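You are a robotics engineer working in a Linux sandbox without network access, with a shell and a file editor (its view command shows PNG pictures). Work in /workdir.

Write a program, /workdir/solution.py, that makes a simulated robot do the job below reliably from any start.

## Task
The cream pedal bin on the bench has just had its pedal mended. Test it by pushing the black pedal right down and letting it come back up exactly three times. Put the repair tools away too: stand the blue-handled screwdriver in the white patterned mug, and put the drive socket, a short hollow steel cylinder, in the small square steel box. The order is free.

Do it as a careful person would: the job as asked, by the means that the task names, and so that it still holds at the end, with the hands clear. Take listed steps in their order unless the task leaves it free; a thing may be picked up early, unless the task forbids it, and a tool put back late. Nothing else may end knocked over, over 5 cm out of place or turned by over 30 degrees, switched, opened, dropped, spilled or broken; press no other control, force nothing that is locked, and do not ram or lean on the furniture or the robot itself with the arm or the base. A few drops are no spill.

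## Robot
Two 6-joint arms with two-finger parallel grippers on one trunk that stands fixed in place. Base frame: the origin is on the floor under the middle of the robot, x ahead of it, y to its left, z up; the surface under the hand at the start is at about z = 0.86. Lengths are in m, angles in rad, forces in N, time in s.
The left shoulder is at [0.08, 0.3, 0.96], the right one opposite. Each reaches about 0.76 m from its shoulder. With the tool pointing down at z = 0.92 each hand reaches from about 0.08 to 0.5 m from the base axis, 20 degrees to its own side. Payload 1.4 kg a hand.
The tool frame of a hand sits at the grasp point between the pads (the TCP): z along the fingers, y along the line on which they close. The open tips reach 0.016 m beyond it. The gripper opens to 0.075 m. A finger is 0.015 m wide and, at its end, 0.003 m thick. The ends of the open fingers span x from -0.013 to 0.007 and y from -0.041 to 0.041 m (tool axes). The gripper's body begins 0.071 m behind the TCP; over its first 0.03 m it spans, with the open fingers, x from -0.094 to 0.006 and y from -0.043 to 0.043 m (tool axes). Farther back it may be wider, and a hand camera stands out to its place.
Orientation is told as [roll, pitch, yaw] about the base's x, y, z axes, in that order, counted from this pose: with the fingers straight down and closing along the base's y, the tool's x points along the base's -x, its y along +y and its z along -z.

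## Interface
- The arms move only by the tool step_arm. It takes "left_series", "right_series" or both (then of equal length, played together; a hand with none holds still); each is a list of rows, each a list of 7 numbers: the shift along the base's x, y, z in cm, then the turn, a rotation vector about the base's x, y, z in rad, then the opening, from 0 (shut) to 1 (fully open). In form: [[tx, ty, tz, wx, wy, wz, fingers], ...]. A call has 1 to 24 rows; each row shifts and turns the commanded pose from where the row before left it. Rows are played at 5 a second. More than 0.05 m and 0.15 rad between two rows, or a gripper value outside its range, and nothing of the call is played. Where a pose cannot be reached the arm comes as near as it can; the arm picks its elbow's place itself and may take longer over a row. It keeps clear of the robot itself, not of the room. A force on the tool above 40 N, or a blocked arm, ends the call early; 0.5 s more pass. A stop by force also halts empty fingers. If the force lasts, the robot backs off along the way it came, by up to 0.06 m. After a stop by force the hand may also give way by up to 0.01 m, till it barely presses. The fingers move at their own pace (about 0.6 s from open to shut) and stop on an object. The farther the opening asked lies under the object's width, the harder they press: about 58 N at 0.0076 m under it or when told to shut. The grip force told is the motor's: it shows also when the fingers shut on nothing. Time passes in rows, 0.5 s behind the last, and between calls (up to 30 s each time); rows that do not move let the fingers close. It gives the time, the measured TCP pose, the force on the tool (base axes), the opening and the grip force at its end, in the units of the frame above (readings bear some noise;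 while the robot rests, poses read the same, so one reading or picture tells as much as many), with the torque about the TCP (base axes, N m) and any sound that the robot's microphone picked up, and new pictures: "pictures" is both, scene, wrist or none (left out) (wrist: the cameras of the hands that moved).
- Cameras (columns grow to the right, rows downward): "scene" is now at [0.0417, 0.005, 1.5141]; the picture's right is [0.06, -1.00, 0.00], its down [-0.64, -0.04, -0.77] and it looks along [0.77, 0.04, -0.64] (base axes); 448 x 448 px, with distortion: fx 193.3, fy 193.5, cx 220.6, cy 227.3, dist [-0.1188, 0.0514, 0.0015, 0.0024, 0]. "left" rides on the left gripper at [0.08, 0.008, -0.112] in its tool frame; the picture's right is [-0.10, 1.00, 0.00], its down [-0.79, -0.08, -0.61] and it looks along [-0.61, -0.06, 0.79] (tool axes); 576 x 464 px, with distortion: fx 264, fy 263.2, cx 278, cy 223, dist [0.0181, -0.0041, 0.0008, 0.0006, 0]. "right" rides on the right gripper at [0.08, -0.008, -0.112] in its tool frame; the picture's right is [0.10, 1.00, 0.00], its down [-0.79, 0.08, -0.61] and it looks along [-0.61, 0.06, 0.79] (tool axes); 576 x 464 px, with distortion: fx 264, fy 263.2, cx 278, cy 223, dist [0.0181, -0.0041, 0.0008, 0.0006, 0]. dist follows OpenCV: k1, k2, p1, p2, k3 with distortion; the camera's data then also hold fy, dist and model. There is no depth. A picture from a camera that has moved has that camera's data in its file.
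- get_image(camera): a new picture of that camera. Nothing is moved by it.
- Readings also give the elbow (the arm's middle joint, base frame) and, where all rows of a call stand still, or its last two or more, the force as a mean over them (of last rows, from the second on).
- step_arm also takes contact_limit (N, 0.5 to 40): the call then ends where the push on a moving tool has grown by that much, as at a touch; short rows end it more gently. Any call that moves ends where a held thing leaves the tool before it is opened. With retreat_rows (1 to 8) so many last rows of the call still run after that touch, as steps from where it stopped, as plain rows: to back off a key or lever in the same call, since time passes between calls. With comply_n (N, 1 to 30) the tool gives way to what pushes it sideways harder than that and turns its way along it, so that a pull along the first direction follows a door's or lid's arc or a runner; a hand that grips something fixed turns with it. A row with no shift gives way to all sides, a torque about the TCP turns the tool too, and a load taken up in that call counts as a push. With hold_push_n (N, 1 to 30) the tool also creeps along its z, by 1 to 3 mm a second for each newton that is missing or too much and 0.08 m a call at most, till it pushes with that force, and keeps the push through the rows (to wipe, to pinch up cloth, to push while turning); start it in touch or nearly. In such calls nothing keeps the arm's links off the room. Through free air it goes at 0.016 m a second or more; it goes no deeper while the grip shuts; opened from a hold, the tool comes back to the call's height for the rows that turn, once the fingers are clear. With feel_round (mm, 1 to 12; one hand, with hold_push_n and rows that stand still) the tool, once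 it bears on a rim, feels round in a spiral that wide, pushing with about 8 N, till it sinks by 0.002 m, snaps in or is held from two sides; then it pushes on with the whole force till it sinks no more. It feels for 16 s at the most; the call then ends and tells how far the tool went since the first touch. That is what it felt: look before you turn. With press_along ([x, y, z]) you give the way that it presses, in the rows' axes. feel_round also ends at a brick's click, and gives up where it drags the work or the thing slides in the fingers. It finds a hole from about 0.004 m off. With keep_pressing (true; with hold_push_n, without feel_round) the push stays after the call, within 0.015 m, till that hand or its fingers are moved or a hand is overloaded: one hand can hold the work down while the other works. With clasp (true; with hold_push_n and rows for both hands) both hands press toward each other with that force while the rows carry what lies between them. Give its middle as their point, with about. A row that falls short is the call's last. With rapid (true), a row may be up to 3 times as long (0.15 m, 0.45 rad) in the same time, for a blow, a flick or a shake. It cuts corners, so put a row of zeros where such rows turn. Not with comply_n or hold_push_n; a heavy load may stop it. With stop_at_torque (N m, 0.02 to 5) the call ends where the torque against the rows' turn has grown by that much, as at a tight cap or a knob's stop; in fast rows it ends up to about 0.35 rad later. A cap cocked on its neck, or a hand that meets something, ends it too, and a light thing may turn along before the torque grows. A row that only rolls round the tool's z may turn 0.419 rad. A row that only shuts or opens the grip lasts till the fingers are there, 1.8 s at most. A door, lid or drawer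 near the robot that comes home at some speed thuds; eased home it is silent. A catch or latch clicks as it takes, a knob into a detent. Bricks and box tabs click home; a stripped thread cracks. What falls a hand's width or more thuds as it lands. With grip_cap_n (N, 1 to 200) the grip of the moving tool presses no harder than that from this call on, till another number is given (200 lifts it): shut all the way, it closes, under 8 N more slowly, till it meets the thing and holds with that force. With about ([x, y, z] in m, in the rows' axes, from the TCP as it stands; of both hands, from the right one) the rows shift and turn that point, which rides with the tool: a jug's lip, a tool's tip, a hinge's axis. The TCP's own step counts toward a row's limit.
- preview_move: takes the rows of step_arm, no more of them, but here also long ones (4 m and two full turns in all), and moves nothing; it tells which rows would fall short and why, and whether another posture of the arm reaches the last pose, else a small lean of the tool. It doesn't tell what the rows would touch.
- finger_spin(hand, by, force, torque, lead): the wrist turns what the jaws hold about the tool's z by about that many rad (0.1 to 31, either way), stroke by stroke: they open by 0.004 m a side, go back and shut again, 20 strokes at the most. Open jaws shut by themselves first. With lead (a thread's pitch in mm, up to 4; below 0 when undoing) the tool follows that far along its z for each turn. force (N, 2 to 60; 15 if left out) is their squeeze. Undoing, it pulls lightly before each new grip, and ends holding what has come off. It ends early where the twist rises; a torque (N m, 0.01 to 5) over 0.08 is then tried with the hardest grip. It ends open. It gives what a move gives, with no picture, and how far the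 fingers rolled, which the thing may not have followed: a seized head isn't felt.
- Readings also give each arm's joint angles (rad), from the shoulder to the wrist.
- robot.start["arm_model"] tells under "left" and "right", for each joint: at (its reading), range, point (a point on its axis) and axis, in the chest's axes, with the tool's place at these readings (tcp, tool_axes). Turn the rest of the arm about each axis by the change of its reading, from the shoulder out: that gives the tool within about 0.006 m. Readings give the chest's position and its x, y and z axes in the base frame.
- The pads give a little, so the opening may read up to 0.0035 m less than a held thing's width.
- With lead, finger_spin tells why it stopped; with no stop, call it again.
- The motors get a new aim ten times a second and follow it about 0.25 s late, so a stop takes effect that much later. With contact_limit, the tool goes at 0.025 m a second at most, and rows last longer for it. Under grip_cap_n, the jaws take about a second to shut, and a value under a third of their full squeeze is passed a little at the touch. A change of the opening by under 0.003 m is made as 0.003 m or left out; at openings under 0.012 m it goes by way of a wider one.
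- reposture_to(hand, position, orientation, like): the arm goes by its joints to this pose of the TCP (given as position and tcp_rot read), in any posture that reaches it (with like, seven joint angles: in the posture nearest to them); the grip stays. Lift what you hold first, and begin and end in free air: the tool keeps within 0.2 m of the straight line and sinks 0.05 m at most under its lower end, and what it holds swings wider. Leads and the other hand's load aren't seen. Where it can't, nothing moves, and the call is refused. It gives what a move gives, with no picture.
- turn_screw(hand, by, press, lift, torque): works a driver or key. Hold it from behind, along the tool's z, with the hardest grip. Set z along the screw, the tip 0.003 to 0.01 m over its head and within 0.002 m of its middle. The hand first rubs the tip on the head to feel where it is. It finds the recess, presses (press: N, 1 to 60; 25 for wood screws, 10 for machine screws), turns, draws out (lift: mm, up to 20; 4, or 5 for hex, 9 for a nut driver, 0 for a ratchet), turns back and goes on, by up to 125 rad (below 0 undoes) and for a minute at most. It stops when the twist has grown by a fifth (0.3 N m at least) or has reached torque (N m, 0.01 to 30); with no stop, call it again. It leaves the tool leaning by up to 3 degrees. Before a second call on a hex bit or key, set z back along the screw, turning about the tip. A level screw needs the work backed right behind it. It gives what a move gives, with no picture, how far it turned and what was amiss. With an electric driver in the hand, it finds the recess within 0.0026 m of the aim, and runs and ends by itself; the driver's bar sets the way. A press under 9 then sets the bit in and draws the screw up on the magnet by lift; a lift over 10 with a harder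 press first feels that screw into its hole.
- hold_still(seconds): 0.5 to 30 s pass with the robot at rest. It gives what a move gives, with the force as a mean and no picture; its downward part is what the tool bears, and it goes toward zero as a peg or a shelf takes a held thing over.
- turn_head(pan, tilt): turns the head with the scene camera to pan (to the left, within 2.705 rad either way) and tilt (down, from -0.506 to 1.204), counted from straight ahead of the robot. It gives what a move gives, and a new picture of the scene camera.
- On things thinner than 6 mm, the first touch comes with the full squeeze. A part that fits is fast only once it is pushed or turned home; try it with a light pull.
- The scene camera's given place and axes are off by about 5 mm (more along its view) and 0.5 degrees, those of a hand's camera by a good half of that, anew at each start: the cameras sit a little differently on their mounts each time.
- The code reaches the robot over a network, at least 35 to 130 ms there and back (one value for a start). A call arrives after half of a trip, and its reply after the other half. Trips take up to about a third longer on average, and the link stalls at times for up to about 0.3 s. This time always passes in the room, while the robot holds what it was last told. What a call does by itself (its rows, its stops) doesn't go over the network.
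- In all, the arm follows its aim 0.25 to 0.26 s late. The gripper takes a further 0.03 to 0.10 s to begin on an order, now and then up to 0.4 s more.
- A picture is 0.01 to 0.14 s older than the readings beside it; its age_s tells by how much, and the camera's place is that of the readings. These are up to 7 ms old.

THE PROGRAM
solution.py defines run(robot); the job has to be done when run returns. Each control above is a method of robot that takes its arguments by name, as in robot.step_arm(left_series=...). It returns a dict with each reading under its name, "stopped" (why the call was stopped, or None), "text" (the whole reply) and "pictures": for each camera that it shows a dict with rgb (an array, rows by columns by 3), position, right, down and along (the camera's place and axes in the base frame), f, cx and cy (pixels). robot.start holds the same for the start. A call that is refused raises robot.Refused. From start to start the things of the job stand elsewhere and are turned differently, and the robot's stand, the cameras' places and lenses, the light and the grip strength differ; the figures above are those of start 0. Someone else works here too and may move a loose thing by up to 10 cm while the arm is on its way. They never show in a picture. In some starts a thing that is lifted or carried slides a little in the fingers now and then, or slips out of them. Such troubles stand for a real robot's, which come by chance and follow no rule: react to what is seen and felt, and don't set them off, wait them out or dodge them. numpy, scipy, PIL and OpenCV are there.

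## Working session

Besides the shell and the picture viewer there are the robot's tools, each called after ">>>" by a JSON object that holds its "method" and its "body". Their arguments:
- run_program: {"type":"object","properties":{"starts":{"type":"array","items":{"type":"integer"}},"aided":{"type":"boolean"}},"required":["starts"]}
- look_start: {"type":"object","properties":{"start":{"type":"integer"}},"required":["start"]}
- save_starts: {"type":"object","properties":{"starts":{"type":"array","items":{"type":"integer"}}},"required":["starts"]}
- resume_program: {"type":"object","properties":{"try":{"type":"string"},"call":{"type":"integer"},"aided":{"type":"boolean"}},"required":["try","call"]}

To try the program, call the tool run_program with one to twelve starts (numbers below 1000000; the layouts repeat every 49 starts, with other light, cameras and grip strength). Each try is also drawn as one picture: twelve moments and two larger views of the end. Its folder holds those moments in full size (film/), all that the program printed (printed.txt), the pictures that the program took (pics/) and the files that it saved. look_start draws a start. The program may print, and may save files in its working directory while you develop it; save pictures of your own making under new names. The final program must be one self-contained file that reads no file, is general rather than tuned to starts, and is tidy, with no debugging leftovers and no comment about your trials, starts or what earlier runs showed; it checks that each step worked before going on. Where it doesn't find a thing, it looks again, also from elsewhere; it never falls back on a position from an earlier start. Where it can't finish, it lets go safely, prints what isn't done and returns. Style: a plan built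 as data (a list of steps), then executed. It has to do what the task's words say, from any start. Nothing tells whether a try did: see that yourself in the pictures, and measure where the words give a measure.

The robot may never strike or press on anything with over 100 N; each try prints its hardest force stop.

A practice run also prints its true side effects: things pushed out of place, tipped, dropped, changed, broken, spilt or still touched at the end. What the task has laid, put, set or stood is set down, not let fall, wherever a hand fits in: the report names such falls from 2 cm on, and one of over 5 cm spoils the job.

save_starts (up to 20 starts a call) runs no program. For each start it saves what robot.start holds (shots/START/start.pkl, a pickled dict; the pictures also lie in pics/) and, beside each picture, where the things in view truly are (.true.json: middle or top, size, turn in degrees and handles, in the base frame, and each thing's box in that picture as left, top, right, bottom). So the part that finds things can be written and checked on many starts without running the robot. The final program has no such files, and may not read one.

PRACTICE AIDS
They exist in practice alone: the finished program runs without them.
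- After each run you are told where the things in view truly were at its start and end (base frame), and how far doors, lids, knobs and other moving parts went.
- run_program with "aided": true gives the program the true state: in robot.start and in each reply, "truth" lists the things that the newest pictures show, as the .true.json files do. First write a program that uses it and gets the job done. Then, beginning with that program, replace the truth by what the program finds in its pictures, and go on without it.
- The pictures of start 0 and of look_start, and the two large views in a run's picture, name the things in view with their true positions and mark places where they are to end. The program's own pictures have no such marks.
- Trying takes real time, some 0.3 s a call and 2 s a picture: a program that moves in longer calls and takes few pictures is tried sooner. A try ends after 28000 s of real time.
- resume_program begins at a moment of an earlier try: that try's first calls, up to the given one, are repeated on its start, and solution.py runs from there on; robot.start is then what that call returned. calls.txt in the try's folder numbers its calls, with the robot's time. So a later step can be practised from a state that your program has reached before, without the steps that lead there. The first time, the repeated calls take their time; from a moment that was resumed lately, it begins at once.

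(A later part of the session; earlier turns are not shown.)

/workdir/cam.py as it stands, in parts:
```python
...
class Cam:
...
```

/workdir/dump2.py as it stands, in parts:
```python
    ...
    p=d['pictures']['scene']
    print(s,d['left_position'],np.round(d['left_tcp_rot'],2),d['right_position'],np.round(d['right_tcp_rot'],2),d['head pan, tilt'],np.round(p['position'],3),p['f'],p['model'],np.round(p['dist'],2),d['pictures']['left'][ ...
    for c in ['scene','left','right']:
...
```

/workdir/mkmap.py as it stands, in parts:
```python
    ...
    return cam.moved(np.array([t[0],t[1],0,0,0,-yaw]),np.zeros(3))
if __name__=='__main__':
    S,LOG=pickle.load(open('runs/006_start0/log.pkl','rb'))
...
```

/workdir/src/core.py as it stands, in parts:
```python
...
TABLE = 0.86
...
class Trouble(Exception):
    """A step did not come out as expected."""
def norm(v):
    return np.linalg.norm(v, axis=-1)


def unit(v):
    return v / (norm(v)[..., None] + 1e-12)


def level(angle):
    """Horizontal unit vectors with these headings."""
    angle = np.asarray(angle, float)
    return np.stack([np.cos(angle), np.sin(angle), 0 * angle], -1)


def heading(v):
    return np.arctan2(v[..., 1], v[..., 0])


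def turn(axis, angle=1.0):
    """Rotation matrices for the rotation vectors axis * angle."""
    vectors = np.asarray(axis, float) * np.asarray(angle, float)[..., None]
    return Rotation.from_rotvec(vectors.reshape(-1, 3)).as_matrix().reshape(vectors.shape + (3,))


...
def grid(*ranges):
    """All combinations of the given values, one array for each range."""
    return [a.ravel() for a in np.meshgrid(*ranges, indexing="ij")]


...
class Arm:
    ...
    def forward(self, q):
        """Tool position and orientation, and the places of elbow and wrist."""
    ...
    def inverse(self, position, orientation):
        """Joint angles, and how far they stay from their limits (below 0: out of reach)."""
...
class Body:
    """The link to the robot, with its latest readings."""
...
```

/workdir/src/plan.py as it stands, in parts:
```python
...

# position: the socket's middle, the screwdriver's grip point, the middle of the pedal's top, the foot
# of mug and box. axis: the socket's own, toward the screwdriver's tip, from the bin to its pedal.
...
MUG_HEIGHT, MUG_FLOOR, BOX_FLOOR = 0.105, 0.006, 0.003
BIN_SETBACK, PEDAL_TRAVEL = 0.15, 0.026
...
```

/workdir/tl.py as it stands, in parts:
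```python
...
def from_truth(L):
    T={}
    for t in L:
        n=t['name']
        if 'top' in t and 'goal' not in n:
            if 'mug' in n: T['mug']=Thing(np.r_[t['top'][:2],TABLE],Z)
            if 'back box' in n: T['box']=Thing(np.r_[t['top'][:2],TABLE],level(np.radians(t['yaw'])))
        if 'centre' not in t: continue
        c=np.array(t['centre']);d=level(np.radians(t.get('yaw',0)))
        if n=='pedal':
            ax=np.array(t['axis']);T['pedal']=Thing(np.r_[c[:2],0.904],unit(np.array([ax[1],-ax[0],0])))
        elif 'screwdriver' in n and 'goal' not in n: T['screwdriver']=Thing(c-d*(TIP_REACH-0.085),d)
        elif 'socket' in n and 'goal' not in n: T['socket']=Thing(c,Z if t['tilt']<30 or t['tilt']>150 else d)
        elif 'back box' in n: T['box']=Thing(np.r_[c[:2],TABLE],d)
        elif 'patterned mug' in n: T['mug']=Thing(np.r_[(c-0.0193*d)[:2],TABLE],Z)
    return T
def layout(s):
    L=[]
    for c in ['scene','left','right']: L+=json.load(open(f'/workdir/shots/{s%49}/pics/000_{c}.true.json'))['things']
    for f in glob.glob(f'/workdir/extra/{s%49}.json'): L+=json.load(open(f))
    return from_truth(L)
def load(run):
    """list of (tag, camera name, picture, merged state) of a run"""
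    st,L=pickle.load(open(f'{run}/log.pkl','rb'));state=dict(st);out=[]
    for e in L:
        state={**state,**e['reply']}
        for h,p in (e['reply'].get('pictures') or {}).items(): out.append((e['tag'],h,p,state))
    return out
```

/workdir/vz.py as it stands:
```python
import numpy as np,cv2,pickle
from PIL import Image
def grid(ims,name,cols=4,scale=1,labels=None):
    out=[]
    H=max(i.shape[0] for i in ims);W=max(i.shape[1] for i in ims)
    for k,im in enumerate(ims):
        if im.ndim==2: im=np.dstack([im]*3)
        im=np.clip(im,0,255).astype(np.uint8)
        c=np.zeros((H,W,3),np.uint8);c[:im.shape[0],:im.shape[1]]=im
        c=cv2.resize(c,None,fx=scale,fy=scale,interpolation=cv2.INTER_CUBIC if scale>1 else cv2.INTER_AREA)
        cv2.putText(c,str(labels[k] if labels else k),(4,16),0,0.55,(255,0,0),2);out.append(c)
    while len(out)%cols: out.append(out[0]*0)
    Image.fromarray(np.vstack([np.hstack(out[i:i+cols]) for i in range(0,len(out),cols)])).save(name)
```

View /workdir/viz/m.png

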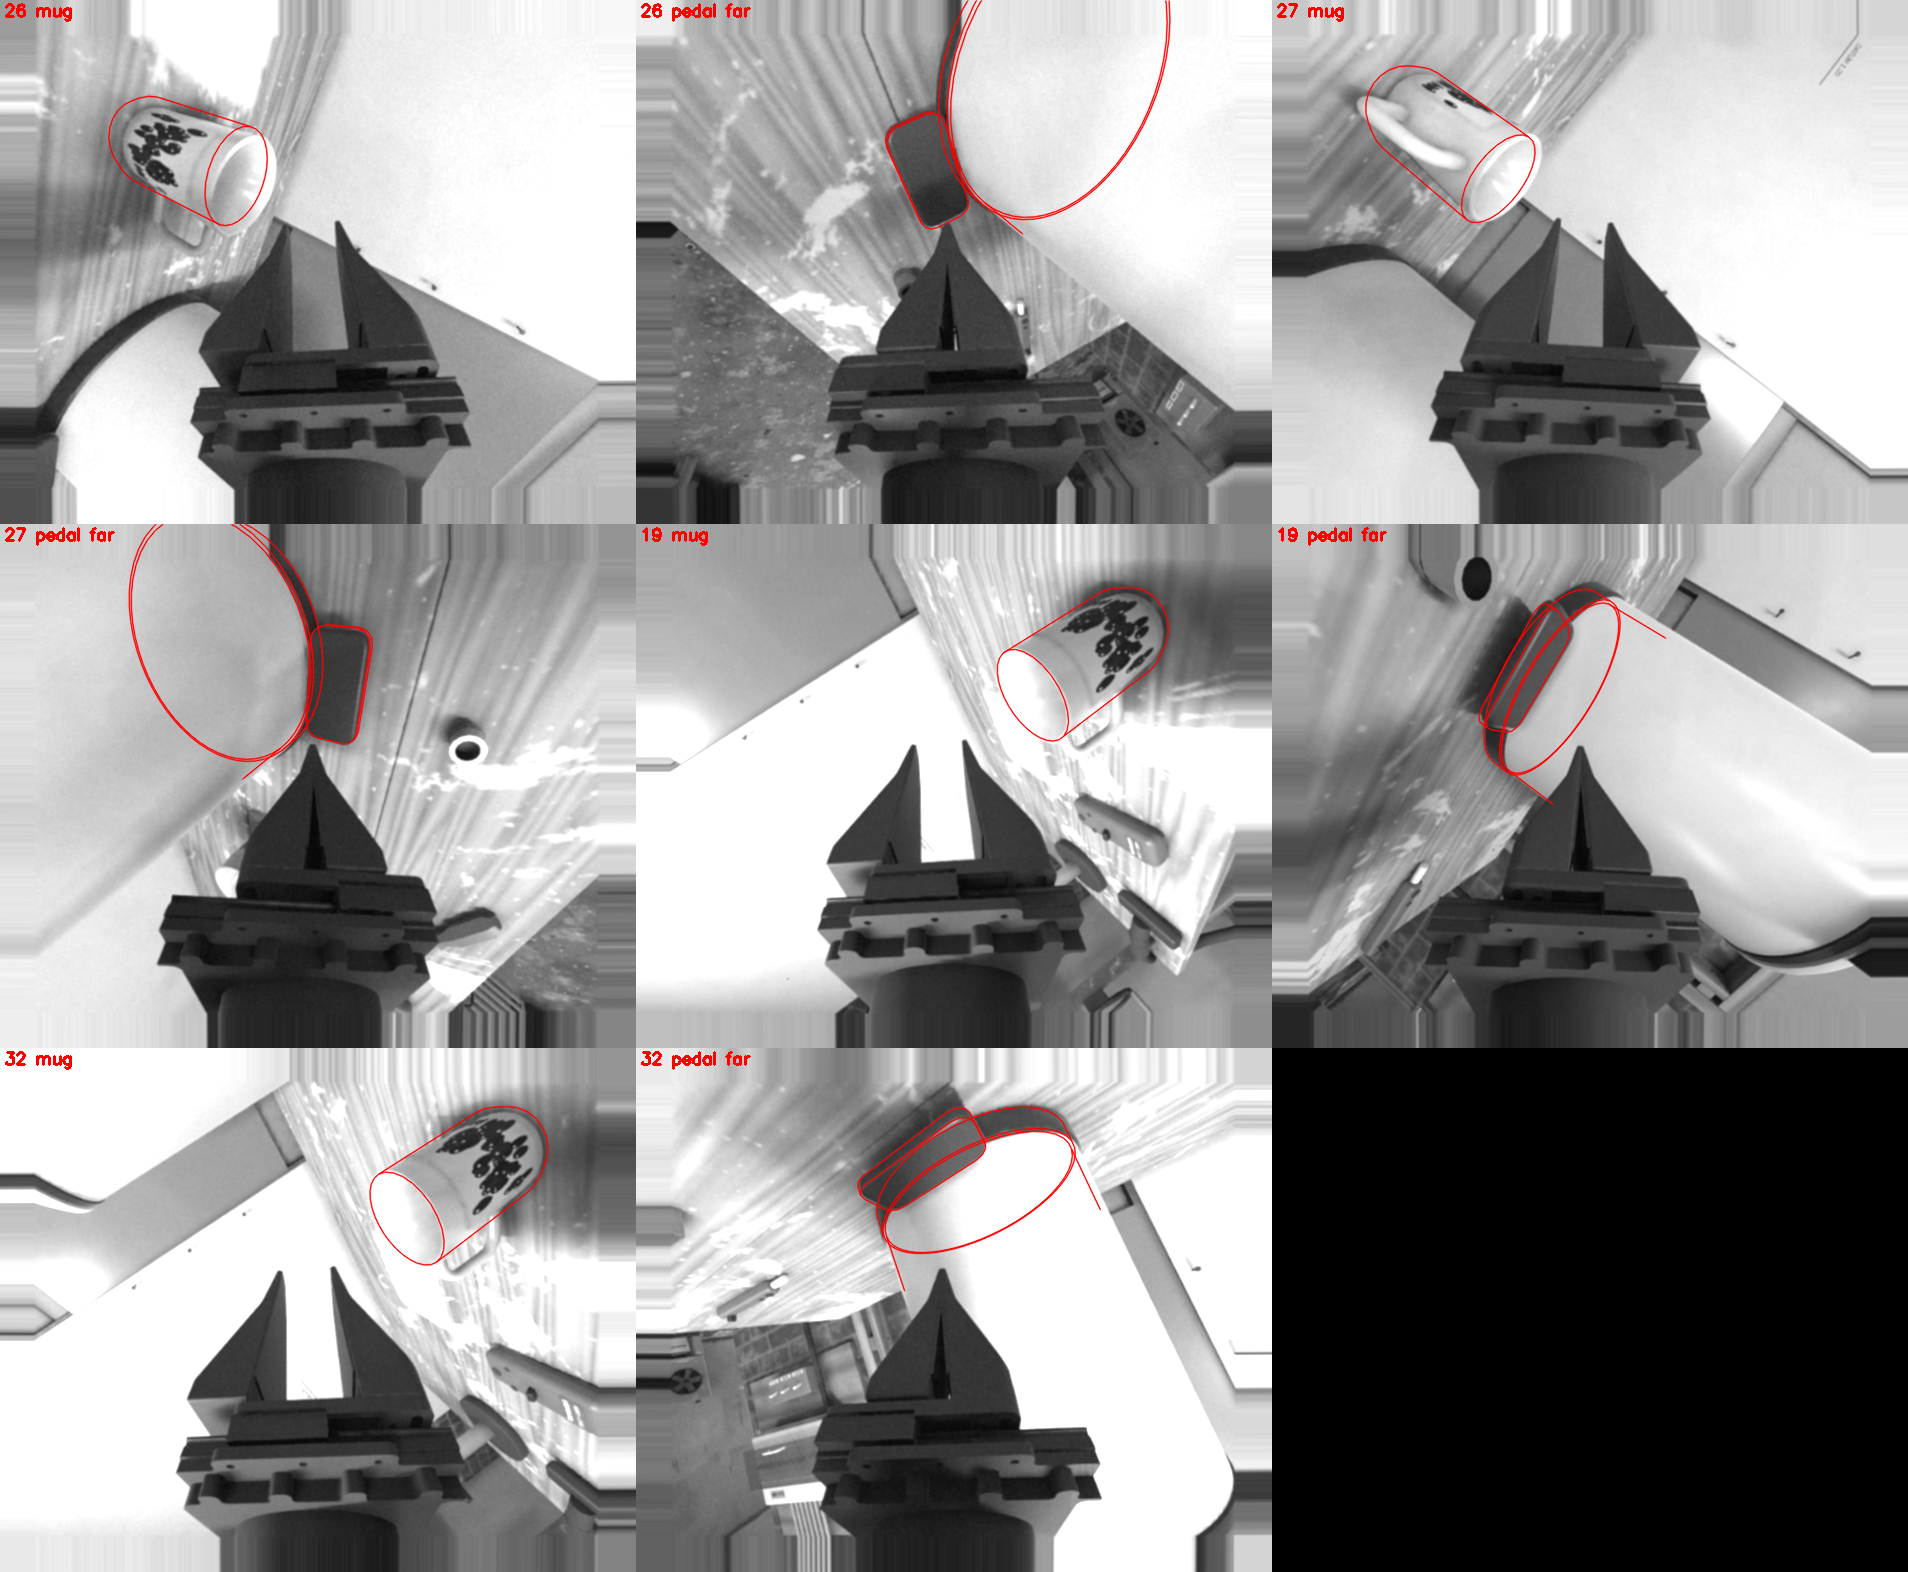

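```bash
cd /workdir && cat > src/vision.py <<'E'
from plan import *  # dev

# ---------------------------------------------------------------- seeing

# edges: pairs of end points; normals: of the two faces at each edge; cues: (colour, weight, points that have it);
# rest: height of the origin over the bench; yaws and pitch: how finely to search.
Shape = namedtuple("Shape", "edges normals cues rest yaws pitch")
Fit = namedtuple("Fit", "score position orientation")


def circle(radius, count, height=0.0):
    return radius * level(np.arange(count) * 2 * np.pi / count) + height * Z


def block(xs, ys, zs):
    return np.stack(grid(xs, ys, zs), -1)


def plate(half_x, half_y, corner):
    """A rectangle with rounded corners."""
    arcs = corner * level((np.arange(4)[:, None] + np.linspace(0, 1, 4)) * np.pi / 2)
    return (arcs + (np.sign(circle(1, 8)[1::2]) * [half_x - corner, half_y - corner, 0])[:, None]).reshape(-1, 3)


def solid(section, profile, piece, orientation=np.eye(3), offset=(0, 0, 0)):
    """Short edges of a body whose section is scaled along a profile of (height, scale), with their faces' normals."""
    rings = np.array([scale * section + height * Z for height, scale in profile]) @ orientation.T + offset
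    onward = np.roll(rings, -1, 1)
    faces = unit(np.cross((onward - rings)[1:] + (onward - rings)[:-1], np.diff(rings, axis=0)))
    ends = [(rings[1:-1], onward[1:-1]), (rings[:-1], rings[1:])]
    sides = [(faces[:-1], faces[1:]), (faces, np.roll(faces, 1, 1))]
    ends, sides = (np.vstack([np.stack(pair, 2).reshape(-1, 2, 3) for pair in pairs]) for pairs in (ends, sides))
    cuts = [np.linspace(a, b, int(norm(b - a) / piece + 0.8) + 1) for a, b in ends]
    edges = np.vstack([np.stack([cut[:-1], cut[1:]], 1) for cut in cuts])
    return edges, np.repeat(sides, [len(cut) - 1 for cut in cuts], 0)


def joined(*solids):
    return [np.vstack(parts) for parts in zip(*solids)]


ROUND, LYING = circle(1.0, 28), turn(Y, np.pi / 2)
SOCKET_PROFILE = [(-0.015, 0.0129), (-0.015, 0.013), (0.015, 0.0135), (0.015, 0.0134)]
BORE_PROFILE = [(0.015, 0.0091), (0.015, 0.009), (0.0149, 0.009)]
HANDLE_PROFILE = [(-0.038, 0.0059), (-0.038, 0.006), (-0.027, 0.0137), (0.022, 0.0137), (0.043, 0.0088),
                  (0.057, 0.0116), (0.062, 0.003), (0.085, 0.003)]
BOX_PROFILE = [(0, 0.0508), (0, 0.0509), (0.025, 0.0509), (0.025, 0.0508)]
MUG_PROFILE = [(0, 0.034), (0.012, 0.039), (MUG_HEIGHT, 0.042), (MUG_HEIGHT, 0.0419)]
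PEDAL_PROFILE = [(-0.008, 0.99), (-0.007, 1), (-0.002, 1), (-0.001, 0.98), (-0.001, 0.97)]
BIN_PROFILE = [(-0.021, 0.1189), (-0.021, 0.119), (0.1, 0.119)]
SHAPES = {
    "socket": Shape(*joined(solid(ROUND, SOCKET_PROFILE, 0.004), solid(ROUND, BORE_PROFILE, 0.0015)),
                    [("black", 1.0, circle(0.004, 5, 0.015)), ("bench", 0.7, circle(0.022, 10, 0.008)),
                     ("bench", 0.3, circle(0.036, 10, -0.005))], 0.015, 1, 0.004),
    "screwdriver": Shape(*solid(ROUND, HANDLE_PROFILE, 0.005, LYING),
                         [("blue", 1.0, block(np.linspace(-0.028, 0.052, 7), [-0.004, 0.004], 0)),
                          ("bench", 0.5, block(np.linspace(-0.03, 0.07, 4), [-0.028, 0.028], 0))], 0.0125, 16, 0.01),
    "box": Shape(*solid(circle(1.0, 8)[1::2], BOX_PROFILE, 0.006),
                 [("steel", 1.0, block([-0.024, 0, 0.024], [-0.024, 0, 0.024], [0.008, 0.02])),
                  ("bench", 0.7, circle(0.07, 14, 0.012))], 0.0, 1, 0.01),
    "mug": Shape(*solid(ROUND, MUG_PROFILE, 0.009),
                 [("pale", 1.0, np.vstack([circle(0.028, 9, MUG_HEIGHT), circle(0.012, 3, MUG_HEIGHT)])),
                  ("bench", 0.5, circle(0.07, 12))], 0.0, 1, 0.01),
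    "pedal": Shape(*joined(solid(plate(0.0245, 0.0475, 0.012), PEDAL_PROFILE, 0.005),
                           solid(circle(1.0, 48), BIN_PROFILE, 0.02, offset=-BIN_SETBACK * X)),
                   [("dark", 1.0, block([-0.012, 0.012], np.linspace(-0.036, 0.036, 4), -0.003)),
                    ("pale", 1.0, block(-0.06, [-0.06, 0, 0.06], [0.04, 0.08, 0.15, 0.22])),
                    ("bench", 0.5, block([0.03, 0.07], [-0.08, 0.08], -0.044))], 0.044, 24, 0.012),
}


def ramp(values, low, high):
    """-1 at low and beyond, 1 at high and beyond."""
    return np.clip(2 * (values - low) / (high - low) - 1, -1, 1)


def placed(points, positions, orientations):
    return positions[:, None] + points.reshape(-1, 3) @ orientations.swapaxes(1, 2)


class View:
    """A picture without lens distortion, prepared for looking at the bench within reach of a point."""

    def __init__(self, picture, around, reach, hidden=()):
        height, width = picture["rgb"].shape[:2]
        lens = np.array([[picture["f"], 0, picture["cx"]], [0, picture["fy"], picture["cy"]], [0, 0, 1]])
        straight = lens + np.outer([30, 30, 0], Z)
        sources = cv2.initUndistortRectifyMap(lens, np.array(picture["dist"], float), None, straight,
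                                              (width + 60, height + 60), cv2.CV_32FC1)
        self.origin, self.around, self.reach = np.array(picture["position"]), around * [1, 1, 0] + TABLE * Z, reach
        self.projection = (straight @ np.array([picture[axis] for axis in ("right", "down", "along")])).T
        self.seen = cv2.remap(np.ones((height, width), np.float32), *sources, cv2.INTER_NEAREST)
        for corners in hidden:
            cv2.fillConvexPoly(self.seen, cv2.convexHull(self.project(corners).astype(np.int32)), 0)
        image = cv2.remap(picture["rgb"].astype(np.float32), *sources, cv2.INTER_LINEAR, None, cv2.BORDER_REPLICATE)
        red, green, blue = np.log(image + 6).transpose(2, 0, 1)
        self.tones = np.dstack([(red + 2 * green + blue) / 4, blue - red, green - (red + blue) / 2])
        self.tones[..., 1:] = cv2.GaussianBlur(self.tones[..., 1:], (0, 0), 0.8)
        self.tones -= self.wood_tones()
        self.colours, self.grains = self.judge_colours(), {}

    def project(self, points):
        scaled = (points - self.origin) @ self.projection
        return (scaled[..., :2] / np.maximum(scaled[..., 2:], 0.01)).clip(-9999, 9999).astype(np.float32)

    def sample(self, image, points):
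        return cv2.remap(image, self.project(points), None, cv2.INTER_LINEAR)

    def wood_tones(self):
        """The tones of the bare bench, against which all colours are judged."""
        spots = self.around + np.array([circle(share * self.reach, 30) for share in np.linspace(0.2, 0.7, 10)])
        tones = self.sample(self.tones, spots)[self.sample(self.seen, spots) > 0.9]
        if len(tones) < 10:
            raise Trouble("the bench is out of sight")
        tones = tones[tones[:, 0] >= np.percentile(tones[:, 0], 90) - 0.8]
        return np.median(tones[tones[:, 1] <= np.percentile(tones[:, 1], 60)], 0)

    def judge_colours(self):
        """For each colour a map from -1 (not it) to 1 (it); 0 where nothing is seen."""
        light, cool, leafy = self.tones.transpose(2, 0, 1)
        plain = ramp(np.abs(leafy + 0.03), 0.22, 0.12)
        tests = {"black": [ramp(light, -0.2, -1.3)],
                 "dark": [ramp(light, -0.25, -0.75)],
                 "blue": [ramp(cool, 0.6, 1.0), plain],
                 "steel": [ramp(cool, 0.1, 0.35), ramp(cool, 1.0, 0.8), ramp(light, 0.15, -0.2), plain],
                 "pale": [ramp(cool, 0.05, 0.22), ramp(light, -0.5, -0.15)],
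                 "bench": [ramp(light - cool, -0.9, -0.4), plain]}
        return {colour: np.min(maps, 0) * self.seen for colour, maps in tests.items()}

    def grain(self, blur):
        """Where the picture has edges, and how they run (as cosine and sine of twice their angle)."""
        if blur not in self.grains:
            down, right = np.gradient(blur * cv2.GaussianBlur(self.tones[..., :2], (0, 0), blur), axis=(0, 1))
            parts = np.stack([down ** 2 - right ** 2, -2 * down * right, down ** 2 + right ** 2], 2).sum(-1)
            parts = cv2.GaussianBlur(parts, (0, 0), 0.6 * blur)
            strength = np.sqrt(parts[..., 2:]) + 1e-4
            self.grains[blur] = parts[..., :2] * self.seen[..., None] / (strength * (strength + 0.06))
        return self.grains[blur]

    def colour_score(self, shape, positions, orientations):
        scores = [self.sample(self.colours[colour], placed(points, positions, orientations)).mean(1)
                  for colour, _, points in shape.cues]
        return np.average(scores, 0, [weight for _, weight, _ in shape.cues])

    def outline(self, shape, position, orientation):
        """The edges that show from here: creases of faces in sight, and the silhouette."""
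        sights = (self.origin - position) @ orientation - shape.edges.mean(1)
        facing = (shape.normals * sights[:, None]).sum(-1) > 0
        crease = shape.normals.prod(1).sum(-1) < 0.5
        return shape.edges[np.where(crease, facing.any(1), facing[:, 0] != facing[:, 1])]

    def edge_score(self, edges, positions, orientations, blur):
        ends = self.project(placed(edges, positions, orientations))
        first, second = ends[:, ::2], ends[:, 1::2]
        (right, down), length = (second - first).transpose(2, 0, 1), norm(second - first) + 1e-3
        grain = cv2.remap(self.grain(blur), (first + second) / 2, None, cv2.INTER_LINEAR)
        agreement = (grain[..., 0] * (right ** 2 - down ** 2) + grain[..., 1] * 2 * right * down) / length ** 2
        return np.average(agreement, 1, length[0] / norm(edges[:, 1] - edges[:, 0]))

    def refine(self, shape, seed, slack, blurs):
        """Shift and turn a shape until it fits best, by drawing ever closer samples. Slack: how far the
        height and the lean may be off. Height is varied along the line of sight."""
        sight = unit(seed.position - self.origin)
        shifts = np.array([X, Y, sight / max(abs(sight[2]), 0.3)])
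        spin = np.pi / max(shape.yaws, 8) if len(shape.edges) else 0
        doubt = np.array([1.0, 1.0, slack[0], slack[1], slack[1], 9.0])
        scatter = np.diag(np.square([0.7 * shape.pitch, 0.7 * shape.pitch, slack[0], slack[1], slack[1], spin]))
        random, middle = np.random.default_rng(0), np.zeros(6)
        for blur in blurs:
            samples = np.vstack([middle, random.multivariate_normal(middle, scatter, 120)])
            positions = seed.position + samples[:, :3] @ shifts
            orientations = turn(samples[:, 3:] @ [X, Y, 0 * Z]) @ turn(Z, samples[:, 5]) @ seed.orientation
            edges = self.outline(shape, positions[0], orientations[0])
            scores = self.edge_score(edges, positions, orientations, blur)
            scores += self.colour_score(shape, positions, orientations) - 0.004 * np.square(samples / doubt).sum(1)
            best = np.argsort(-scores)[:15]
            scatter = 0.3 * scatter + 0.7 * (samples[best] - middle).T @ (samples[best] - middle) / len(best)
            middle = samples[best].mean(0)
        return Fit(scores[best[0]] / 2, positions[best[0]], orientations[best[0]])

    def seeds(self, shape, count):
        """The places, well apart, at which the colours suit the shape best."""
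        steps = np.arange(-self.reach, self.reach, shape.pitch)
        spots = block(steps, steps, shape.rest)
        spots = self.around + spots[norm(spots) < self.reach]
        yaws = turn(Z, np.arange(shape.yaws) * 2 * np.pi / shape.yaws)
        scores = np.array([np.hstack([self.colour_score(shape, part, yaw[None]) for part in np.array_split(spots, 4)])
                           for yaw in yaws])
        best, turned = scores.max(0), scores.argmax(0)
        for _ in range(count):
            k = best.argmax()
            if best[k] > 0:
                yield Fit(best[k], spots[k], yaws[turned[k]])
            best[norm(spots - spots[k]) < 0.025] = -1

    def find(self, name, slack, count, scale):
        shape = SHAPES[name]
        flips = {"screwdriver": (0, np.pi), "box": (0, np.pi / 4)}.get(name, (0,))
        seeds = [seed._replace(orientation=turn(Z, flip) @ seed.orientation,
                               position=seed.position + (flip == np.pi) * 0.024 * seed.orientation[:, 0])
                 for seed in self.seeds(shape, count) for flip in flips]
        blurs = scale * np.array([3, 3, 3, 2, 2, 2, 1.4, 1.4, 1, 1, 1, 1])
        return sorted([self.refine(shape, seed, slack, blurs.tolist()) for seed in seeds], key=lambda fit: -fit.score)
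E
cat > /tmp/es.py <<'E'
import sys,pickle,time;sys.path[:0]=['/workdir']
from tl import *
from vision import *
from multiprocessing import Pool
cv2.setNumThreads(1)
def one(s):
    st=pickle.load(open(f'/workdir/shots/{s}/start.pkl','rb'));p=st['pictures']['scene'];T=layout(s);t=time.time()
    v=View(p,0.6*level(st['head pan, tilt'][0]),0.55);o=f'{s:2d}'
    for n in SHAPES:
        F=v.find(n,(0.001,0.003),8,0.6)
        if n not in T: o+=f' | {n[:3]} ?';continue
        e=[norm((f.position-T[n].position)[:2]) for f in F]
        good=[f for f,d in zip(F,e) if d<0.035];bad=[f for f,d in zip(F,e) if d>0.06]
        g=good[0] if good else None;b=bad[0].score if bad else 0
        ang=np.degrees((heading(g.orientation[:,0])-heading(T[n].axis)+np.pi)%(2*np.pi)-np.pi) if g and n in('screwdriver','pedal') else 0
        o+=f' | {n[:3]} {g.score if g else 0:.2f} {b:.2f} {1000*norm((g.position-T[n].position)[:2]) if g else 99:2.0f} {ang:4.0f}{"*" if not g or g.score<b else " "}'
    return o+f' {time.time()-t:.1f}'
if __name__=='__main__':
    with Pool(2) as P:
        for o in P.imap(one,[int(a) for a in sys.argv[1:]] or range(60)): print(o)
E
OMP_NUM_THREADS=1 python /tmp/es.py
```

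```text
 0 | soc 0.85 0.51  6    0  | scr 0.46 0.00 12    0  | box 0.58 0.45  6    0  | mug 0.00 0.56 99    0* | ped 0.69 0.48 11   -0  3.0
 1 | soc 0.00 0.54 99    0* | scr 0.51 0.00 19  179  | box 0.46 0.50 11    0* | mug 0.00 0.57 99    0* | ped 0.70 0.46  6   -0  3.1
 2 | soc 0.81 0.47  4    0  | scr 0.00 0.00 99    0* | box 0.54 0.39  3    0  | mug 0.00 0.52 99    0* | ped 0.67 0.53  5   -1  2.7
 3 | soc 0.84 0.54  5    0  | scr 0.45 0.00 17  179  | box 0.00 0.47 99    0* | mug 0.00 0.55 99    0* | ped 0.68 0.48  4   -0  2.9
 4 | soc 0.81 0.48 11    0  | scr 0.57 0.00 12    0  | box 0.00 0.40 99    0* | mug 0.00 0.51 99    0* | ped 0.69 0.50 12   -1  2.9
 5 | soc 0.00 0.56 99    0* | scr 0.63 0.00  7    0  | box 0.00 0.38 99    0* | mug 0.68 0.56 10    0  | ped 0.73 0.57  3   -0  3.0
 6 | soc 0.00 0.51 99    0* | scr 0.54 0.00 15 -180  | box 0.41 0.43 13    0* | mug 0.00 0.57 99    0* | ped 0.70 0.51 12    0  3.3
 7 | soc 0.83 0.54  7    0  | scr 0.44 0.00 28  179  | box 0.00 0.40 99    0* | mug 0.00 0.56 99    0* | ped 0.70 0.45  9   -1  2.4
 8 | soc 0.00 0.50 99    0* | scr 0.52 0.00  8    0  | box 0.00 0.51 99    0* | mug 0.00 0.57 99    0* | ped 0.71 0.50  8   -0  2.9
 9 | soc 0.84 0.52  9    0  | scr 0.44 0.00 10  177  | box 0.00 0.42 99    0* | mug 0.00 0.56 99    0* | ped 0.71 0.52  6    0  2.9
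10 | soc 0.77 0.51 12    0  | scr 0.61 0.01 14   -1  | box 0.53 0.53 14    0  | mug 0.00 0.56 99    0* | ped 0.64 0.49 12   -1  3.4
11 | soc 0.82 0.46  1    0  | scr 0.48 0.00  3    1  | box 0.59 0.44  4    0  | mug 0.00 0.57 99    0* | ped 0.65 0.49  2   -0  2.8
12 | soc 0.85 0.50 17    0  | scr 0.00 0.00 99    0* | box 0.00 0.46 99    0* | mug 0.00 0.55 99    0* | ped 0.70 0.50 16   -1  2.5
13 | soc 0.78 0.54 11    0  | scr 0.00 0.00 99    0* | box 0.59 0.44 12    0  | mug 0.00 0.55 99    0* | ped 0.66 0.49 13   -0  2.8
14 | soc 0.84 0.52 11    0  | scr 0.58 0.00  9   -1  | box 0.00 0.49 99    0* | mug 0.64 0.57  5    0  | ped 0.68 0.51  9    0  2.9
15 | soc 0.79 0.50 11    0  | scr 0.51 0.00 12   -1  | box 0.00 0.41 99    0* | mug 0.66 0.57  7    0  | ped 0.70 0.50 14   -0  3.2
16 | soc 0.00 0.53 99    0* | scr 0.54 0.02 29 -178  | box 0.57 0.54  6    0  | mug 0.67 0.56 12    0  | ped 0.69 0.49  8   -0  3.1
17 | soc 0.84 0.59 12    0  | scr 0.00 0.00 99    0* | box 0.52 0.41 16    0  | mug 0.00 0.59 99    0* | ped 0.69 0.54 14   -1  2.8
18 | soc 0.85 0.53 15    0  | scr 0.40 0.00 10 -178  | box 0.00 0.39 99    0* | mug 0.00 0.56 99    0* | ped 0.67 0.48 18   -1  3.5
19 | soc 0.64 0.55  4    0  | scr 0.58 0.00  5    1  | box 0.49 0.45  7    0  | mug 0.00 0.55 99    0* | ped 0.71 0.51  4    0  3.3
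20 | soc 0.81 0.52  8    0  | scr 0.54 0.00 10    0  | box 0.00 0.46 99    0* | mug 0.00 0.55 99    0* | ped 0.65 0.54  9    0  3.2
21 | soc 0.83 0.50  2    0  | scr 0.41 0.00  1   -0  | box 0.00 0.38 99    0* | mug 0.00 0.58 99    0* | ped 0.69 0.55  2   -0  3.4
22 | soc 0.82 0.54  3    0  | scr 0.47 0.00  6   -2  | box 0.58 0.49  4    0  | mug 0.00 0.54 99    0* | ped 0.70 0.60  6   -0  2.9
23 | soc 0.83 0.52 14    0  | scr 0.67 0.00 12   -1  | box 0.00 0.43 99    0* | mug 0.69 0.55 13    0  | ped 0.71 0.52 21   -1  3.3
24 | soc 0.82 0.55  1    0  | scr 0.37 0.00  5    0  | box 0.00 0.40 99    0* | mug 0.00 0.58 99    0* | ped 0.67 0.52  4   -0  3.0
25 | soc 0.80 0.51 13    0  | scr 0.00 0.00 99    0* | box 0.63 0.36 20    0  | mug 0.00 0.57 99    0* | ped 0.70 0.47 13   -0  2.4
26 | soc 0.84 0.51  6    0  | scr 0.38 0.01 19 -178  | box 0.60 0.51  7    0  | mug 0.00 0.68 99    0* | ped 0.68 0.60  6   -0  3.3
27 | soc 0.81 0.50  1    0  | scr 0.64 0.00  1   -1  | box 0.43 0.36  2    0  | mug 0.00 0.52 99    0* | ped 0.75 0.53  2   -1  3.2
28 | soc 0.82 0.50 17    0  | scr 0.45 0.00 20 -178  | box 0.00 0.41 99    0* | mug 0.00 0.56 99    0* | ped 0.67 0.48 19   -0  3.2
29 | soc 0.77 0.52 12    0  | scr 0.26 0.00  5    1  | box 0.59 0.38 16    0  | mug 0.00 0.56 99    0* | ped 0.69 0.53 15    0  2.8
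30 | soc 0.83 0.58  6    0  | scr 0.19 0.01  8    1  | box 0.54 0.38  5    0  | mug 0.00 0.56 99    0* | ped 0.69 0.64  8   -1  2.9
31 | soc 0.65 0.56  7    0  | scr 0.00 0.00 99    0* | box 0.00 0.45 99    0* | mug 0.65 0.59  6    0  | ped 0.64 0.51  8   -0  3.1
32 | soc 0.80 0.53  5    0  | scr 0.36 0.00  8   -3  | box 0.58 0.41  5    0  | mug 0.00 0.57 99    0* | ped 0.68 0.44  4   -0  2.7
33 | soc 0.71 0.51  4    0  | scr 0.54 0.07  4   -0  | box 0.54 0.58  3    0* | mug 0.00 0.55 99    0* | ped 0.68 0.55  6    0  3.8
34 | soc 0.85 0.55  7    0  | scr 0.61 0.00  8   -2  | box 0.00 0.46 99    0* | mug 0.00 0.52 99    0* | ped 0.72 0.61  7   -0  3.2
35 | soc 0.84 0.51  6    0  | scr 0.37 0.00  9   -2  | box 0.56 0.41  7    0  | mug 0.00 0.53 99    0* | ped 0.71 0.49  6   -0  2.9
36 | soc 0.86 0.49 17    0  | scr 0.67 0.00 23 -180  | box 0.00 0.44 99    0* | mug 0.65 0.56 10    0  | ped 0.74 0.48 18   -1  3.0
37 | soc 0.00 0.47 99    0* | scr 0.69 0.00 22 -179  | box 0.00 0.50 99    0* | mug 0.00 0.59 99    0* | ped 0.75 0.50  4    0  3.3
38 | soc 0.83 0.52  6    0  | scr 0.00 0.00 99    0* | box 0.00 0.51 99    0* | mug 0.00 0.56 99    0* | ped 0.70 0.51  7   -1  2.6
39 | soc 0.84 0.50  5    0  | scr 0.61 0.00  6   -1  | box 0.00 0.49 99    0* | mug 0.66 0.58  3    0  | ped 0.70 0.52  7    0  3.2
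40 | soc 0.72 0.57  6    0  | scr 0.57 0.00  8   -1  | box 0.00 0.42 99    0* | mug 0.63 0.56  2    0  | ped 0.71 0.48  8   -0  3.0
41 | soc 0.84 0.53  6    0  | scr 0.59 0.00  4    2  | box 0.00 0.38 99    0* | mug 0.00 0.56 99    0* | ped 0.75 0.44  3    1  3.0
42 | soc 0.81 0.57  5    0  | scr 0.51 0.00  3   -2  | box 0.00 0.51 99    0* | mug 0.00 0.55 99    0* | ped 0.69 0.44  4   -0  2.9
43 | soc 0.81 0.46 11    0  | scr 0.65 0.00 10    0  | box 0.00 0.41 99    0* | mug 0.63 0.54 17    0  | ped 0.73 0.50 14    0  3.0
44 | soc 0.00 0.51 99    0* | scr 0.54 0.00  7   -1  | box 0.00 0.49 99    0* | mug 0.70 0.70  9    0  | ped 0.69 0.52  8   -0  3.1
45 | soc 0.85 0.55  9    0  | scr 0.51 0.00  5    0  | box 0.00 0.44 99    0* | mug 0.00 0.59 99    0* | ped 0.70 0.51  6    1  3.1
46 | soc 0.77 0.56  6    0  | scr 0.00 0.00 99    0* | box 0.55 0.48  6    0  | mug 0.00 0.54 99    0* | ped 0.70 0.64  8   -0  2.7
47 | soc 0.83 0.55  5    0  | scr 0.00 0.01 99    0* | box 0.00 0.45 99    0* | mug 0.00 0.55 99    0* | ped 0.68 0.50  5   -1  3.1
48 | soc 0.00 0.46 99    0* | scr 0.64 0.00  4   -1  | box 0.00 0.49 99    0* | mug 0.68 0.52  5    0  | ped 0.77 0.56  4   -1  3.5
49 | soc 0.85 0.53  1    0  | scr 0.47 0.00  2    0  | box 0.00 0.40 99    0* | mug 0.00 0.58 99    0* | ped 0.68 0.55  1    0  3.3
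50 | soc 0.00 0.56 99    0* | scr 0.57 0.00 14  179  | box 0.51 0.46 22    0  | mug 0.00 0.56 99    0* | ped 0.75 0.48 18   -0  3.5
51 | soc 0.83 0.47 17    0  | scr 0.00 0.01 99    0* | box 0.61 0.46 19    0  | mug 0.00 0.55 99    0* | ped 0.67 0.51 14    1  3.5
52 | soc 0.78 0.55  8    0  | scr 0.45 0.00 21  179  | box 0.00 0.45 99    0* | mug 0.00 0.55 99    0* | ped 0.67 0.51  6   -0  3.1
53 | soc 0.83 0.46  9    0  | scr 0.64 0.00 11    0  | box 0.00 0.49 99    0* | mug 0.00 0.55 99    0* | ped 0.71 0.52 13   -0  3.7
54 | soc 0.00 0.53 99    0* | scr 0.69 0.00  3    1  | box 0.00 0.38 99    0* | mug 0.68 0.55 11    0  | ped 0.74 0.56  8    1  3.2
55 | soc 0.00 0.51 99    0* | scr 0.55 0.00 26 -179  | box 0.00 0.42 99    0* | mug 0.69 0.57  5    0  | ped 0.72 0.51  4   -1  3.3
56 | soc 0.85 0.51 10    0  | scr 0.52 0.00 27  179  | box 0.00 0.44 99    0* | mug 0.00 0.57 99    0* | ped 0.68 0.49  9   -0  3.2
57 | soc 0.00 0.52 99    0* | scr 0.59 0.00  2    1  | box 0.00 0.57 99    0* | mug 0.00 0.51 99    0* | ped 0.74 0.49  2    1  3.2
58 | soc 0.84 0.53 16    0  | scr 0.39 0.00 29  179  | box 0.00 0.43 99    0* | mug 0.00 0.57 99    0* | ped 0.68 0.53 18    1  2.8
59 | soc 0.76 0.50  9    0  | scr 0.56 0.00  8   -0  | box 0.48 0.47  8    0  | mug 0.00 0.56 99    0* | ped 0.62 0.47  9   -0  2.7
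```

```bash
cd /workdir && cat >> tl.py <<'E'
class FakeRobot:
    def __init__(s,st): s.start=st
def hidden_by_arms(st,origin,pts):
    b=Body(FakeRobot(st));d=unit(np.asarray(pts)-origin)
    for a in b.arms:
        q=a.inverse(*a.pose)[0];p,R,e,w=a.forward(q)
        C=np.vstack([np.linspace(a.base,e,6),np.linspace(e,w,8),np.linspace(w,p-0.1*R[:,2]-0.04*R[:,0],5),p+FINGER_SPHERES[:,:3]@R.T,p+BODY_SPHERES[:,:3]@R.T])-origin
        if (norm(np.cross(C[:,None],d[None]))<0.052).any(): return True
    return False
E
cat > /tmp/v.py <<'E'
import sys,pickle;sys.path[:0]=['/workdir']
from vz import grid as vgrid
from tl import *
from vision import *
from cam import Cam
np.set_printoptions(precision=2,suppress=True,linewidth=150)
D={};UW={};ims=[];lab=[]
for s in range(60):
    st=pickle.load(open(f'/workdir/shots/{s}/start.pkl','rb'));p=st['pictures']['scene'];T=layout(s)
    v=View(p,0.6*level(st['head pan, tilt'][0]),0.55);P=T['pedal']
    for n,t in T.items():
        UW.setdefault(n,[]).append([(t.position-P.position)@P.axis,(t.position-P.position)@np.cross(Z,P.axis)])
        if hidden_by_arms(st,v.origin,[t.position,t.position+0.05*Z]): continue
        R=turn(Z,heading(t.axis));f=v.refine(SHAPES[n],Fit(0,t.position,R),(0.001,0.003),[1.8,1.8,1.2,1.2,.84,.84,.6,.6,.6])
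        for k,(c,w,pts) in enumerate(SHAPES[n].cues):
            D.setdefault((n,k,c),[]).append(v.sample(v.tones,placed(pts,f.position[None],f.orientation[None]))[0])
        if n=='screwdriver':
            a,b=np.meshgrid(np.arange(-60,60)*0.0022,np.arange(-16,16)*0.0022)
            uv=Cam(p).project(f.position+(a[...,None]+0.02)*f.orientation[:,0]+b[...,None]*f.orientation[:,1]).astype(np.float32)
            ims.append(cv2.remap(p['rgb'],uv,None,cv2.INTER_CUBIC));lab.append(s)
for k,L in D.items():
    A=np.vstack(L);print(k,len(L),'light',np.percentile(A[:,0],[2,15,50,85,98]),'cool',np.percentile(A[:,1],[2,15,50,85,98]),'leafy',np.percentile(A[:,2],[2,50,98]))
for n,L in UW.items(): print(n,np.min(L,0),np.max(L,0))
vgrid(ims,'viz/m.png',6,2.2,lab)
E
python /tmp/v.py
```

```text
('pedal', 0, 'dark') 60 light [-0.89 -0.82 -0.77 -0.73 -0.7 ] cool [0.18 0.2  0.23 0.25 0.27] leafy [-0.06 -0.04 -0.02]
('pedal', 1, 'pale') 60 light [0.1  0.17 0.28 0.35 0.38] cool [0.16 0.18 0.2  0.22 0.24] leafy [-0.03 -0.02 -0.01]
('pedal', 2, 'bench') 60 light [-0.15 -0.03  0.05  0.15  0.29] cool [-0.08 -0.05  0.01  0.05  0.24] leafy [-0.03 -0.    0.02]
('screwdriver', 0, 'blue') 49 light [-0.79 -0.32 -0.23 -0.15 -0.07] cool [0.67 0.79 0.9  0.96 1.  ] leafy [-0.07 -0.06 -0.04]
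('screwdriver', 1, 'bench') 49 light [-0.81 -0.17  0.03  0.14  0.35] cool [-0.1  -0.04  0.03  0.1   0.27] leafy [-0.04 -0.01  0.02]
('mug', 0, 'pale') 50 light [0.12 0.18 0.27 0.37 0.45] cool [0.23 0.25 0.26 0.28 0.3 ] leafy [-0.04 -0.03 -0.02]
('mug', 1, 'bench') 50 light [-0.89 -0.22  0.    0.12  0.26] cool [-0.1  -0.05  0.    0.17  0.26] leafy [-0.04  0.    0.03]
('socket', 0, 'black') 47 light [-2.56 -2.23 -1.89 -1.56 -1.23] cool [-0.55 -0.41 -0.27 -0.09  0.03] leafy [-0.06  0.06  0.21]
('socket', 1, 'bench') 47 light [-0.53 -0.3  -0.03  0.13  0.34] cool [-0.1  -0.02  0.04  0.12  0.25] leafy [-0.04 -0.01  0.02]
('socket', 2, 'bench') 47 light [-0.18 -0.05  0.04  0.22  0.38] cool [-0.04 -0.01  0.03  0.15  0.26] leafy [-0.04 -0.01  0.01]
('box', 0, 'steel') 35 light [-0.88 -0.64 -0.46 -0.29 -0.11] cool [0.17 0.23 0.31 0.36 0.4 ] leafy [-0.06 -0.04 -0.02]
('box', 1, 'bench') 35 light [-1.04 -0.29 -0.04  0.07  0.26] cool [-0.04 -0.01  0.03  0.17  0.37] leafy [-0.07 -0.01  0.01]
pedal [0. 0.] [0. 0.]
screwdriver [ 0.05 -0.38] [ 0.27 -0.07]
mug [-0.16 -0.4 ] [ 0.1  -0.16]
socket [-0.01 -0.05] [0.24 0.25]
box [-0.09  0.12] [0.17 0.36]
```

View /workdir/viz/m.png

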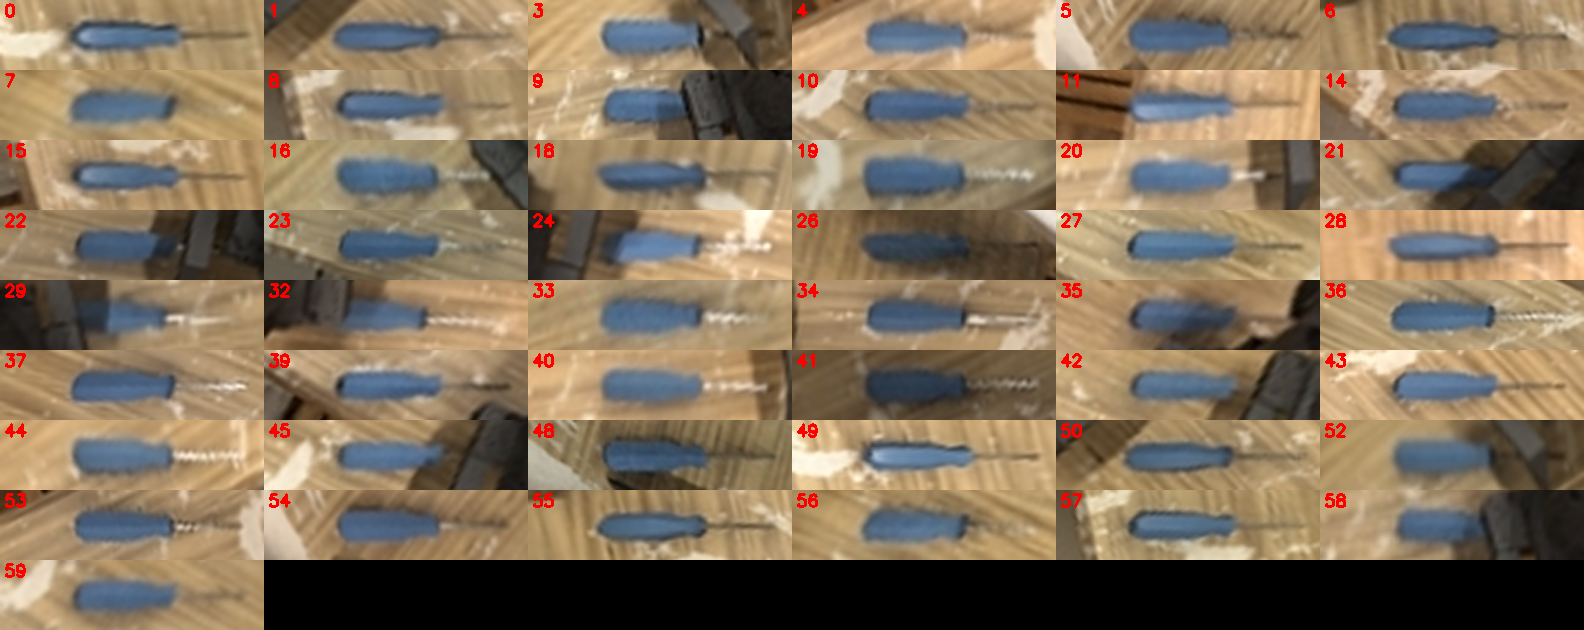

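```bash
cd /workdir && python - <<'E'
s=open('src/vision.py').read()
s=s.replace('''                 "dark": [ramp(light, -0.25, -0.75)],
                 "blue": [ramp(cool, 0.6, 1.0), plain],
                 "steel": [ramp(cool, 0.1, 0.35), ramp(cool, 1.0, 0.8), ramp(light, 0.15, -0.2), plain],
                 "pale": [ramp(cool, 0.05, 0.22), ramp(light, -0.5, -0.15)],
                 "bench": [ramp(light - cool, -0.9, -0.4), plain]}''','''                 "dark": [ramp(light, -0.25, -0.65)],
                 "blue": [ramp(cool, 0.25, 0.75), plain],
                 "steel": [ramp(cool, 0.08, 0.24), ramp(cool, 0.75, 0.55), ramp(light, 0.15, -0.1), plain],
                 "pale": [ramp(cool, 0.04, 0.17), ramp(light, -0.4, -0.05), plain],
                 "wood": [ramp(np.abs(cool), 0.22, 0.1), ramp(light, -1.2, -0.7), plain],
                 "bench": [ramp(light - 2 * cool, -0.9, -0.45), plain]}''')
s=s.replace('''("bench", 0.5, circle(0.07, 12))], 0.0, 1, 0.01)''','''("wood", 0.4, circle(0.075, 14))], 0.0, 1, 0.008)''')
s=s.replace('''        best, turned = scores.max(0), scores.argmax(0)
        for _ in range(count):
            k = best.argmax()
            if best[k] > 0:
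                yield Fit(best[k], spots[k], yaws[turned[k]])
            best[norm(spots - spots[k]) < 0.025] = -1
''','''        likely = np.argsort(-scores.max(0))[:3000]
        spots, yaws, scores = spots[likely], yaws[scores.argmax(0)[likely]], scores.max(0)[likely]
        scores += self.edge_score(self.outline(shape, self.origin - 9 * Z, np.eye(3)), spots, yaws, blur)
        for _ in range(count):
            best = scores.argmax()
            if scores[best] > 0.2:
                yield Fit(scores[best], spots[best], yaws[best])
            scores[norm(spots - spots[best]) < 0.025] = 0
''').replace("def seeds(self, shape, count):","def seeds(self, shape, count, blur):").replace("self.seeds(shape, count)","self.seeds(shape, count, 2 * scale)")
s=s.replace("(0.085, 0.003)","(0.1, 0.003)")
s=s.replace("return np.average(agreement, 1, length[0] / norm(edges[:, 1] - edges[:, 0]))","return np.average(agreement, 1, length / norm(edges[:, 1] - edges[:, 0]))")
s=s.replace('''        for corners in hidden:
            cv2.fillConvexPoly(self.seen, cv2.convexHull(self.project(corners).astype(np.int32)), 0)
        image''','''        self.colours, self.grains = {}, {}
        for corners in hidden:
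            self.hide(corners)
        image''').replace("self.colours, self.grains = self.judge_colours(), {}","self.colours = self.judge_colours()")
s=s.replace('''    def sample(self''','''    def hide(self, corners):
        """Disregard what lies within the outline of these points."""
        for image in [self.seen, *self.colours.values(), *self.grains.values()]:
            cv2.fillConvexPoly(image, cv2.convexHull(self.project(corners).astype(np.int32)), 0)

    def sample(self''')
open('src/vision.py','w').write(s)
E
cat > /tmp/es.py <<'E'
import sys,pickle,time;sys.path[:0]=['/workdir']
from tl import *
from vision import *
from multiprocessing import Pool
cv2.setNumThreads(1)
def one(s):
    st=pickle.load(open(f'/workdir/shots/{s}/start.pkl','rb'));p=st['pictures']['scene'];T=layout(s);t=time.time()
    v=View(p,0.6*level(st['head pan, tilt'][0]),0.55);o={}
    for n in ['pedal','mug','screwdriver','box','socket']:
        F=v.find(n,(0.001,0.003),5,0.6)
        if n=='pedal':
            f=F[0];v.hide(f.position+np.vstack([circle(0.125,16,-0.04),circle(0.135,16,0.31)])-0.15*f.orientation[:,0]);v.hide(f.position+plate(0.027,0.05,0.01)@f.orientation.T)
        if n not in T or hidden_by_arms(st,v.origin,[T[n].position,T[n].position+(0.1*Z if n=='mug' else 0.06*T[n].axis if n=='screwdriver' else 0)]): continue
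        e=[norm((f.position-T[n].position)[:2]) for f in F]
        ang=[np.degrees((heading(f.orientation[:,0])-heading(T[n].axis)+np.pi)%(2*np.pi)-np.pi) if n in('screwdriver','pedal') else 0 for f in F]
        good=[(f.score,1000*d,a) for f,d,a in zip(F,e,ang) if d<0.035 and abs(a)<30];bad=[f.score for f,d,a in zip(F,e,ang) if d>0.06 or abs(a)>30]
        o[n]=(s,*(good[0] if good else (0,99,0)),bad[0] if bad else 0)
    return o
if __name__=='__main__':
    np.set_printoptions(precision=2,suppress=True,linewidth=150)
    with Pool(2) as P: R=P.map(one,[int(a) for a in sys.argv[1:]] or range(60))
    for n in R[0].keys()|R[2].keys():
        A=np.array([r[n] for r in R if n in r]);m=A[:,1]-A[:,4]
        print(n,len(A),'good',np.percentile(A[:,1],[0,10,50]),'bad',np.percentile(A[:,4],[50,90,100]),'err',np.percentile(A[:,2],[50,100]),'ang',np.abs(A[:,3]).max().round(1),'worst',[(int(A[k,0]),float(m[k].round(3))) for k in np.argsort(m)[:6]])
E
OMP_NUM_THREADS=1 python /tmp/es.py
```

```text
pedal 60 good [0.69 0.74 0.75] bad [0.56 0.6  0.64] err [ 7.73 21.47] ang 1.6 worst [(3, 0.101), (19, 0.114), (59, 0.124), (13, 0.127), (52, 0.131), (58, 0.132)]
mug 50 good [0.   0.55 0.62] bad [0.54 0.56 0.58] err [11.08 99.  ] ang 0.0 worst [(19, -0.582), (47, -0.031), (2, 0.003), (51, 0.006), (18, 0.011), (41, 0.017)]
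socket 47 good [0.   0.78 0.83] bad [0.56 0.59 0.65] err [ 8.06 99.  ] ang 0.0 worst [(19, -0.58), (31, 0.105), (40, 0.17), (46, 0.176), (17, 0.195), (30, 0.201)]
box 38 good [0.   0.49 0.62] bad [0.46 0.52 0.55] err [ 7.96 99.  ] ang 0.0 worst [(41, -0.46), (5, -0.038), (34, -0.023), (54, 0.002), (40, 0.004), (18, 0.011)]
screwdriver 48 good [0.53 0.62 0.73] bad [0.68 0.72 0.74] err [ 7.27 19.72] ang 4.3 worst [(22, -0.017), (7, -0.015), (3, -0.012), (36, -0.01), (1, -0.01), (18, -0.003)]
```

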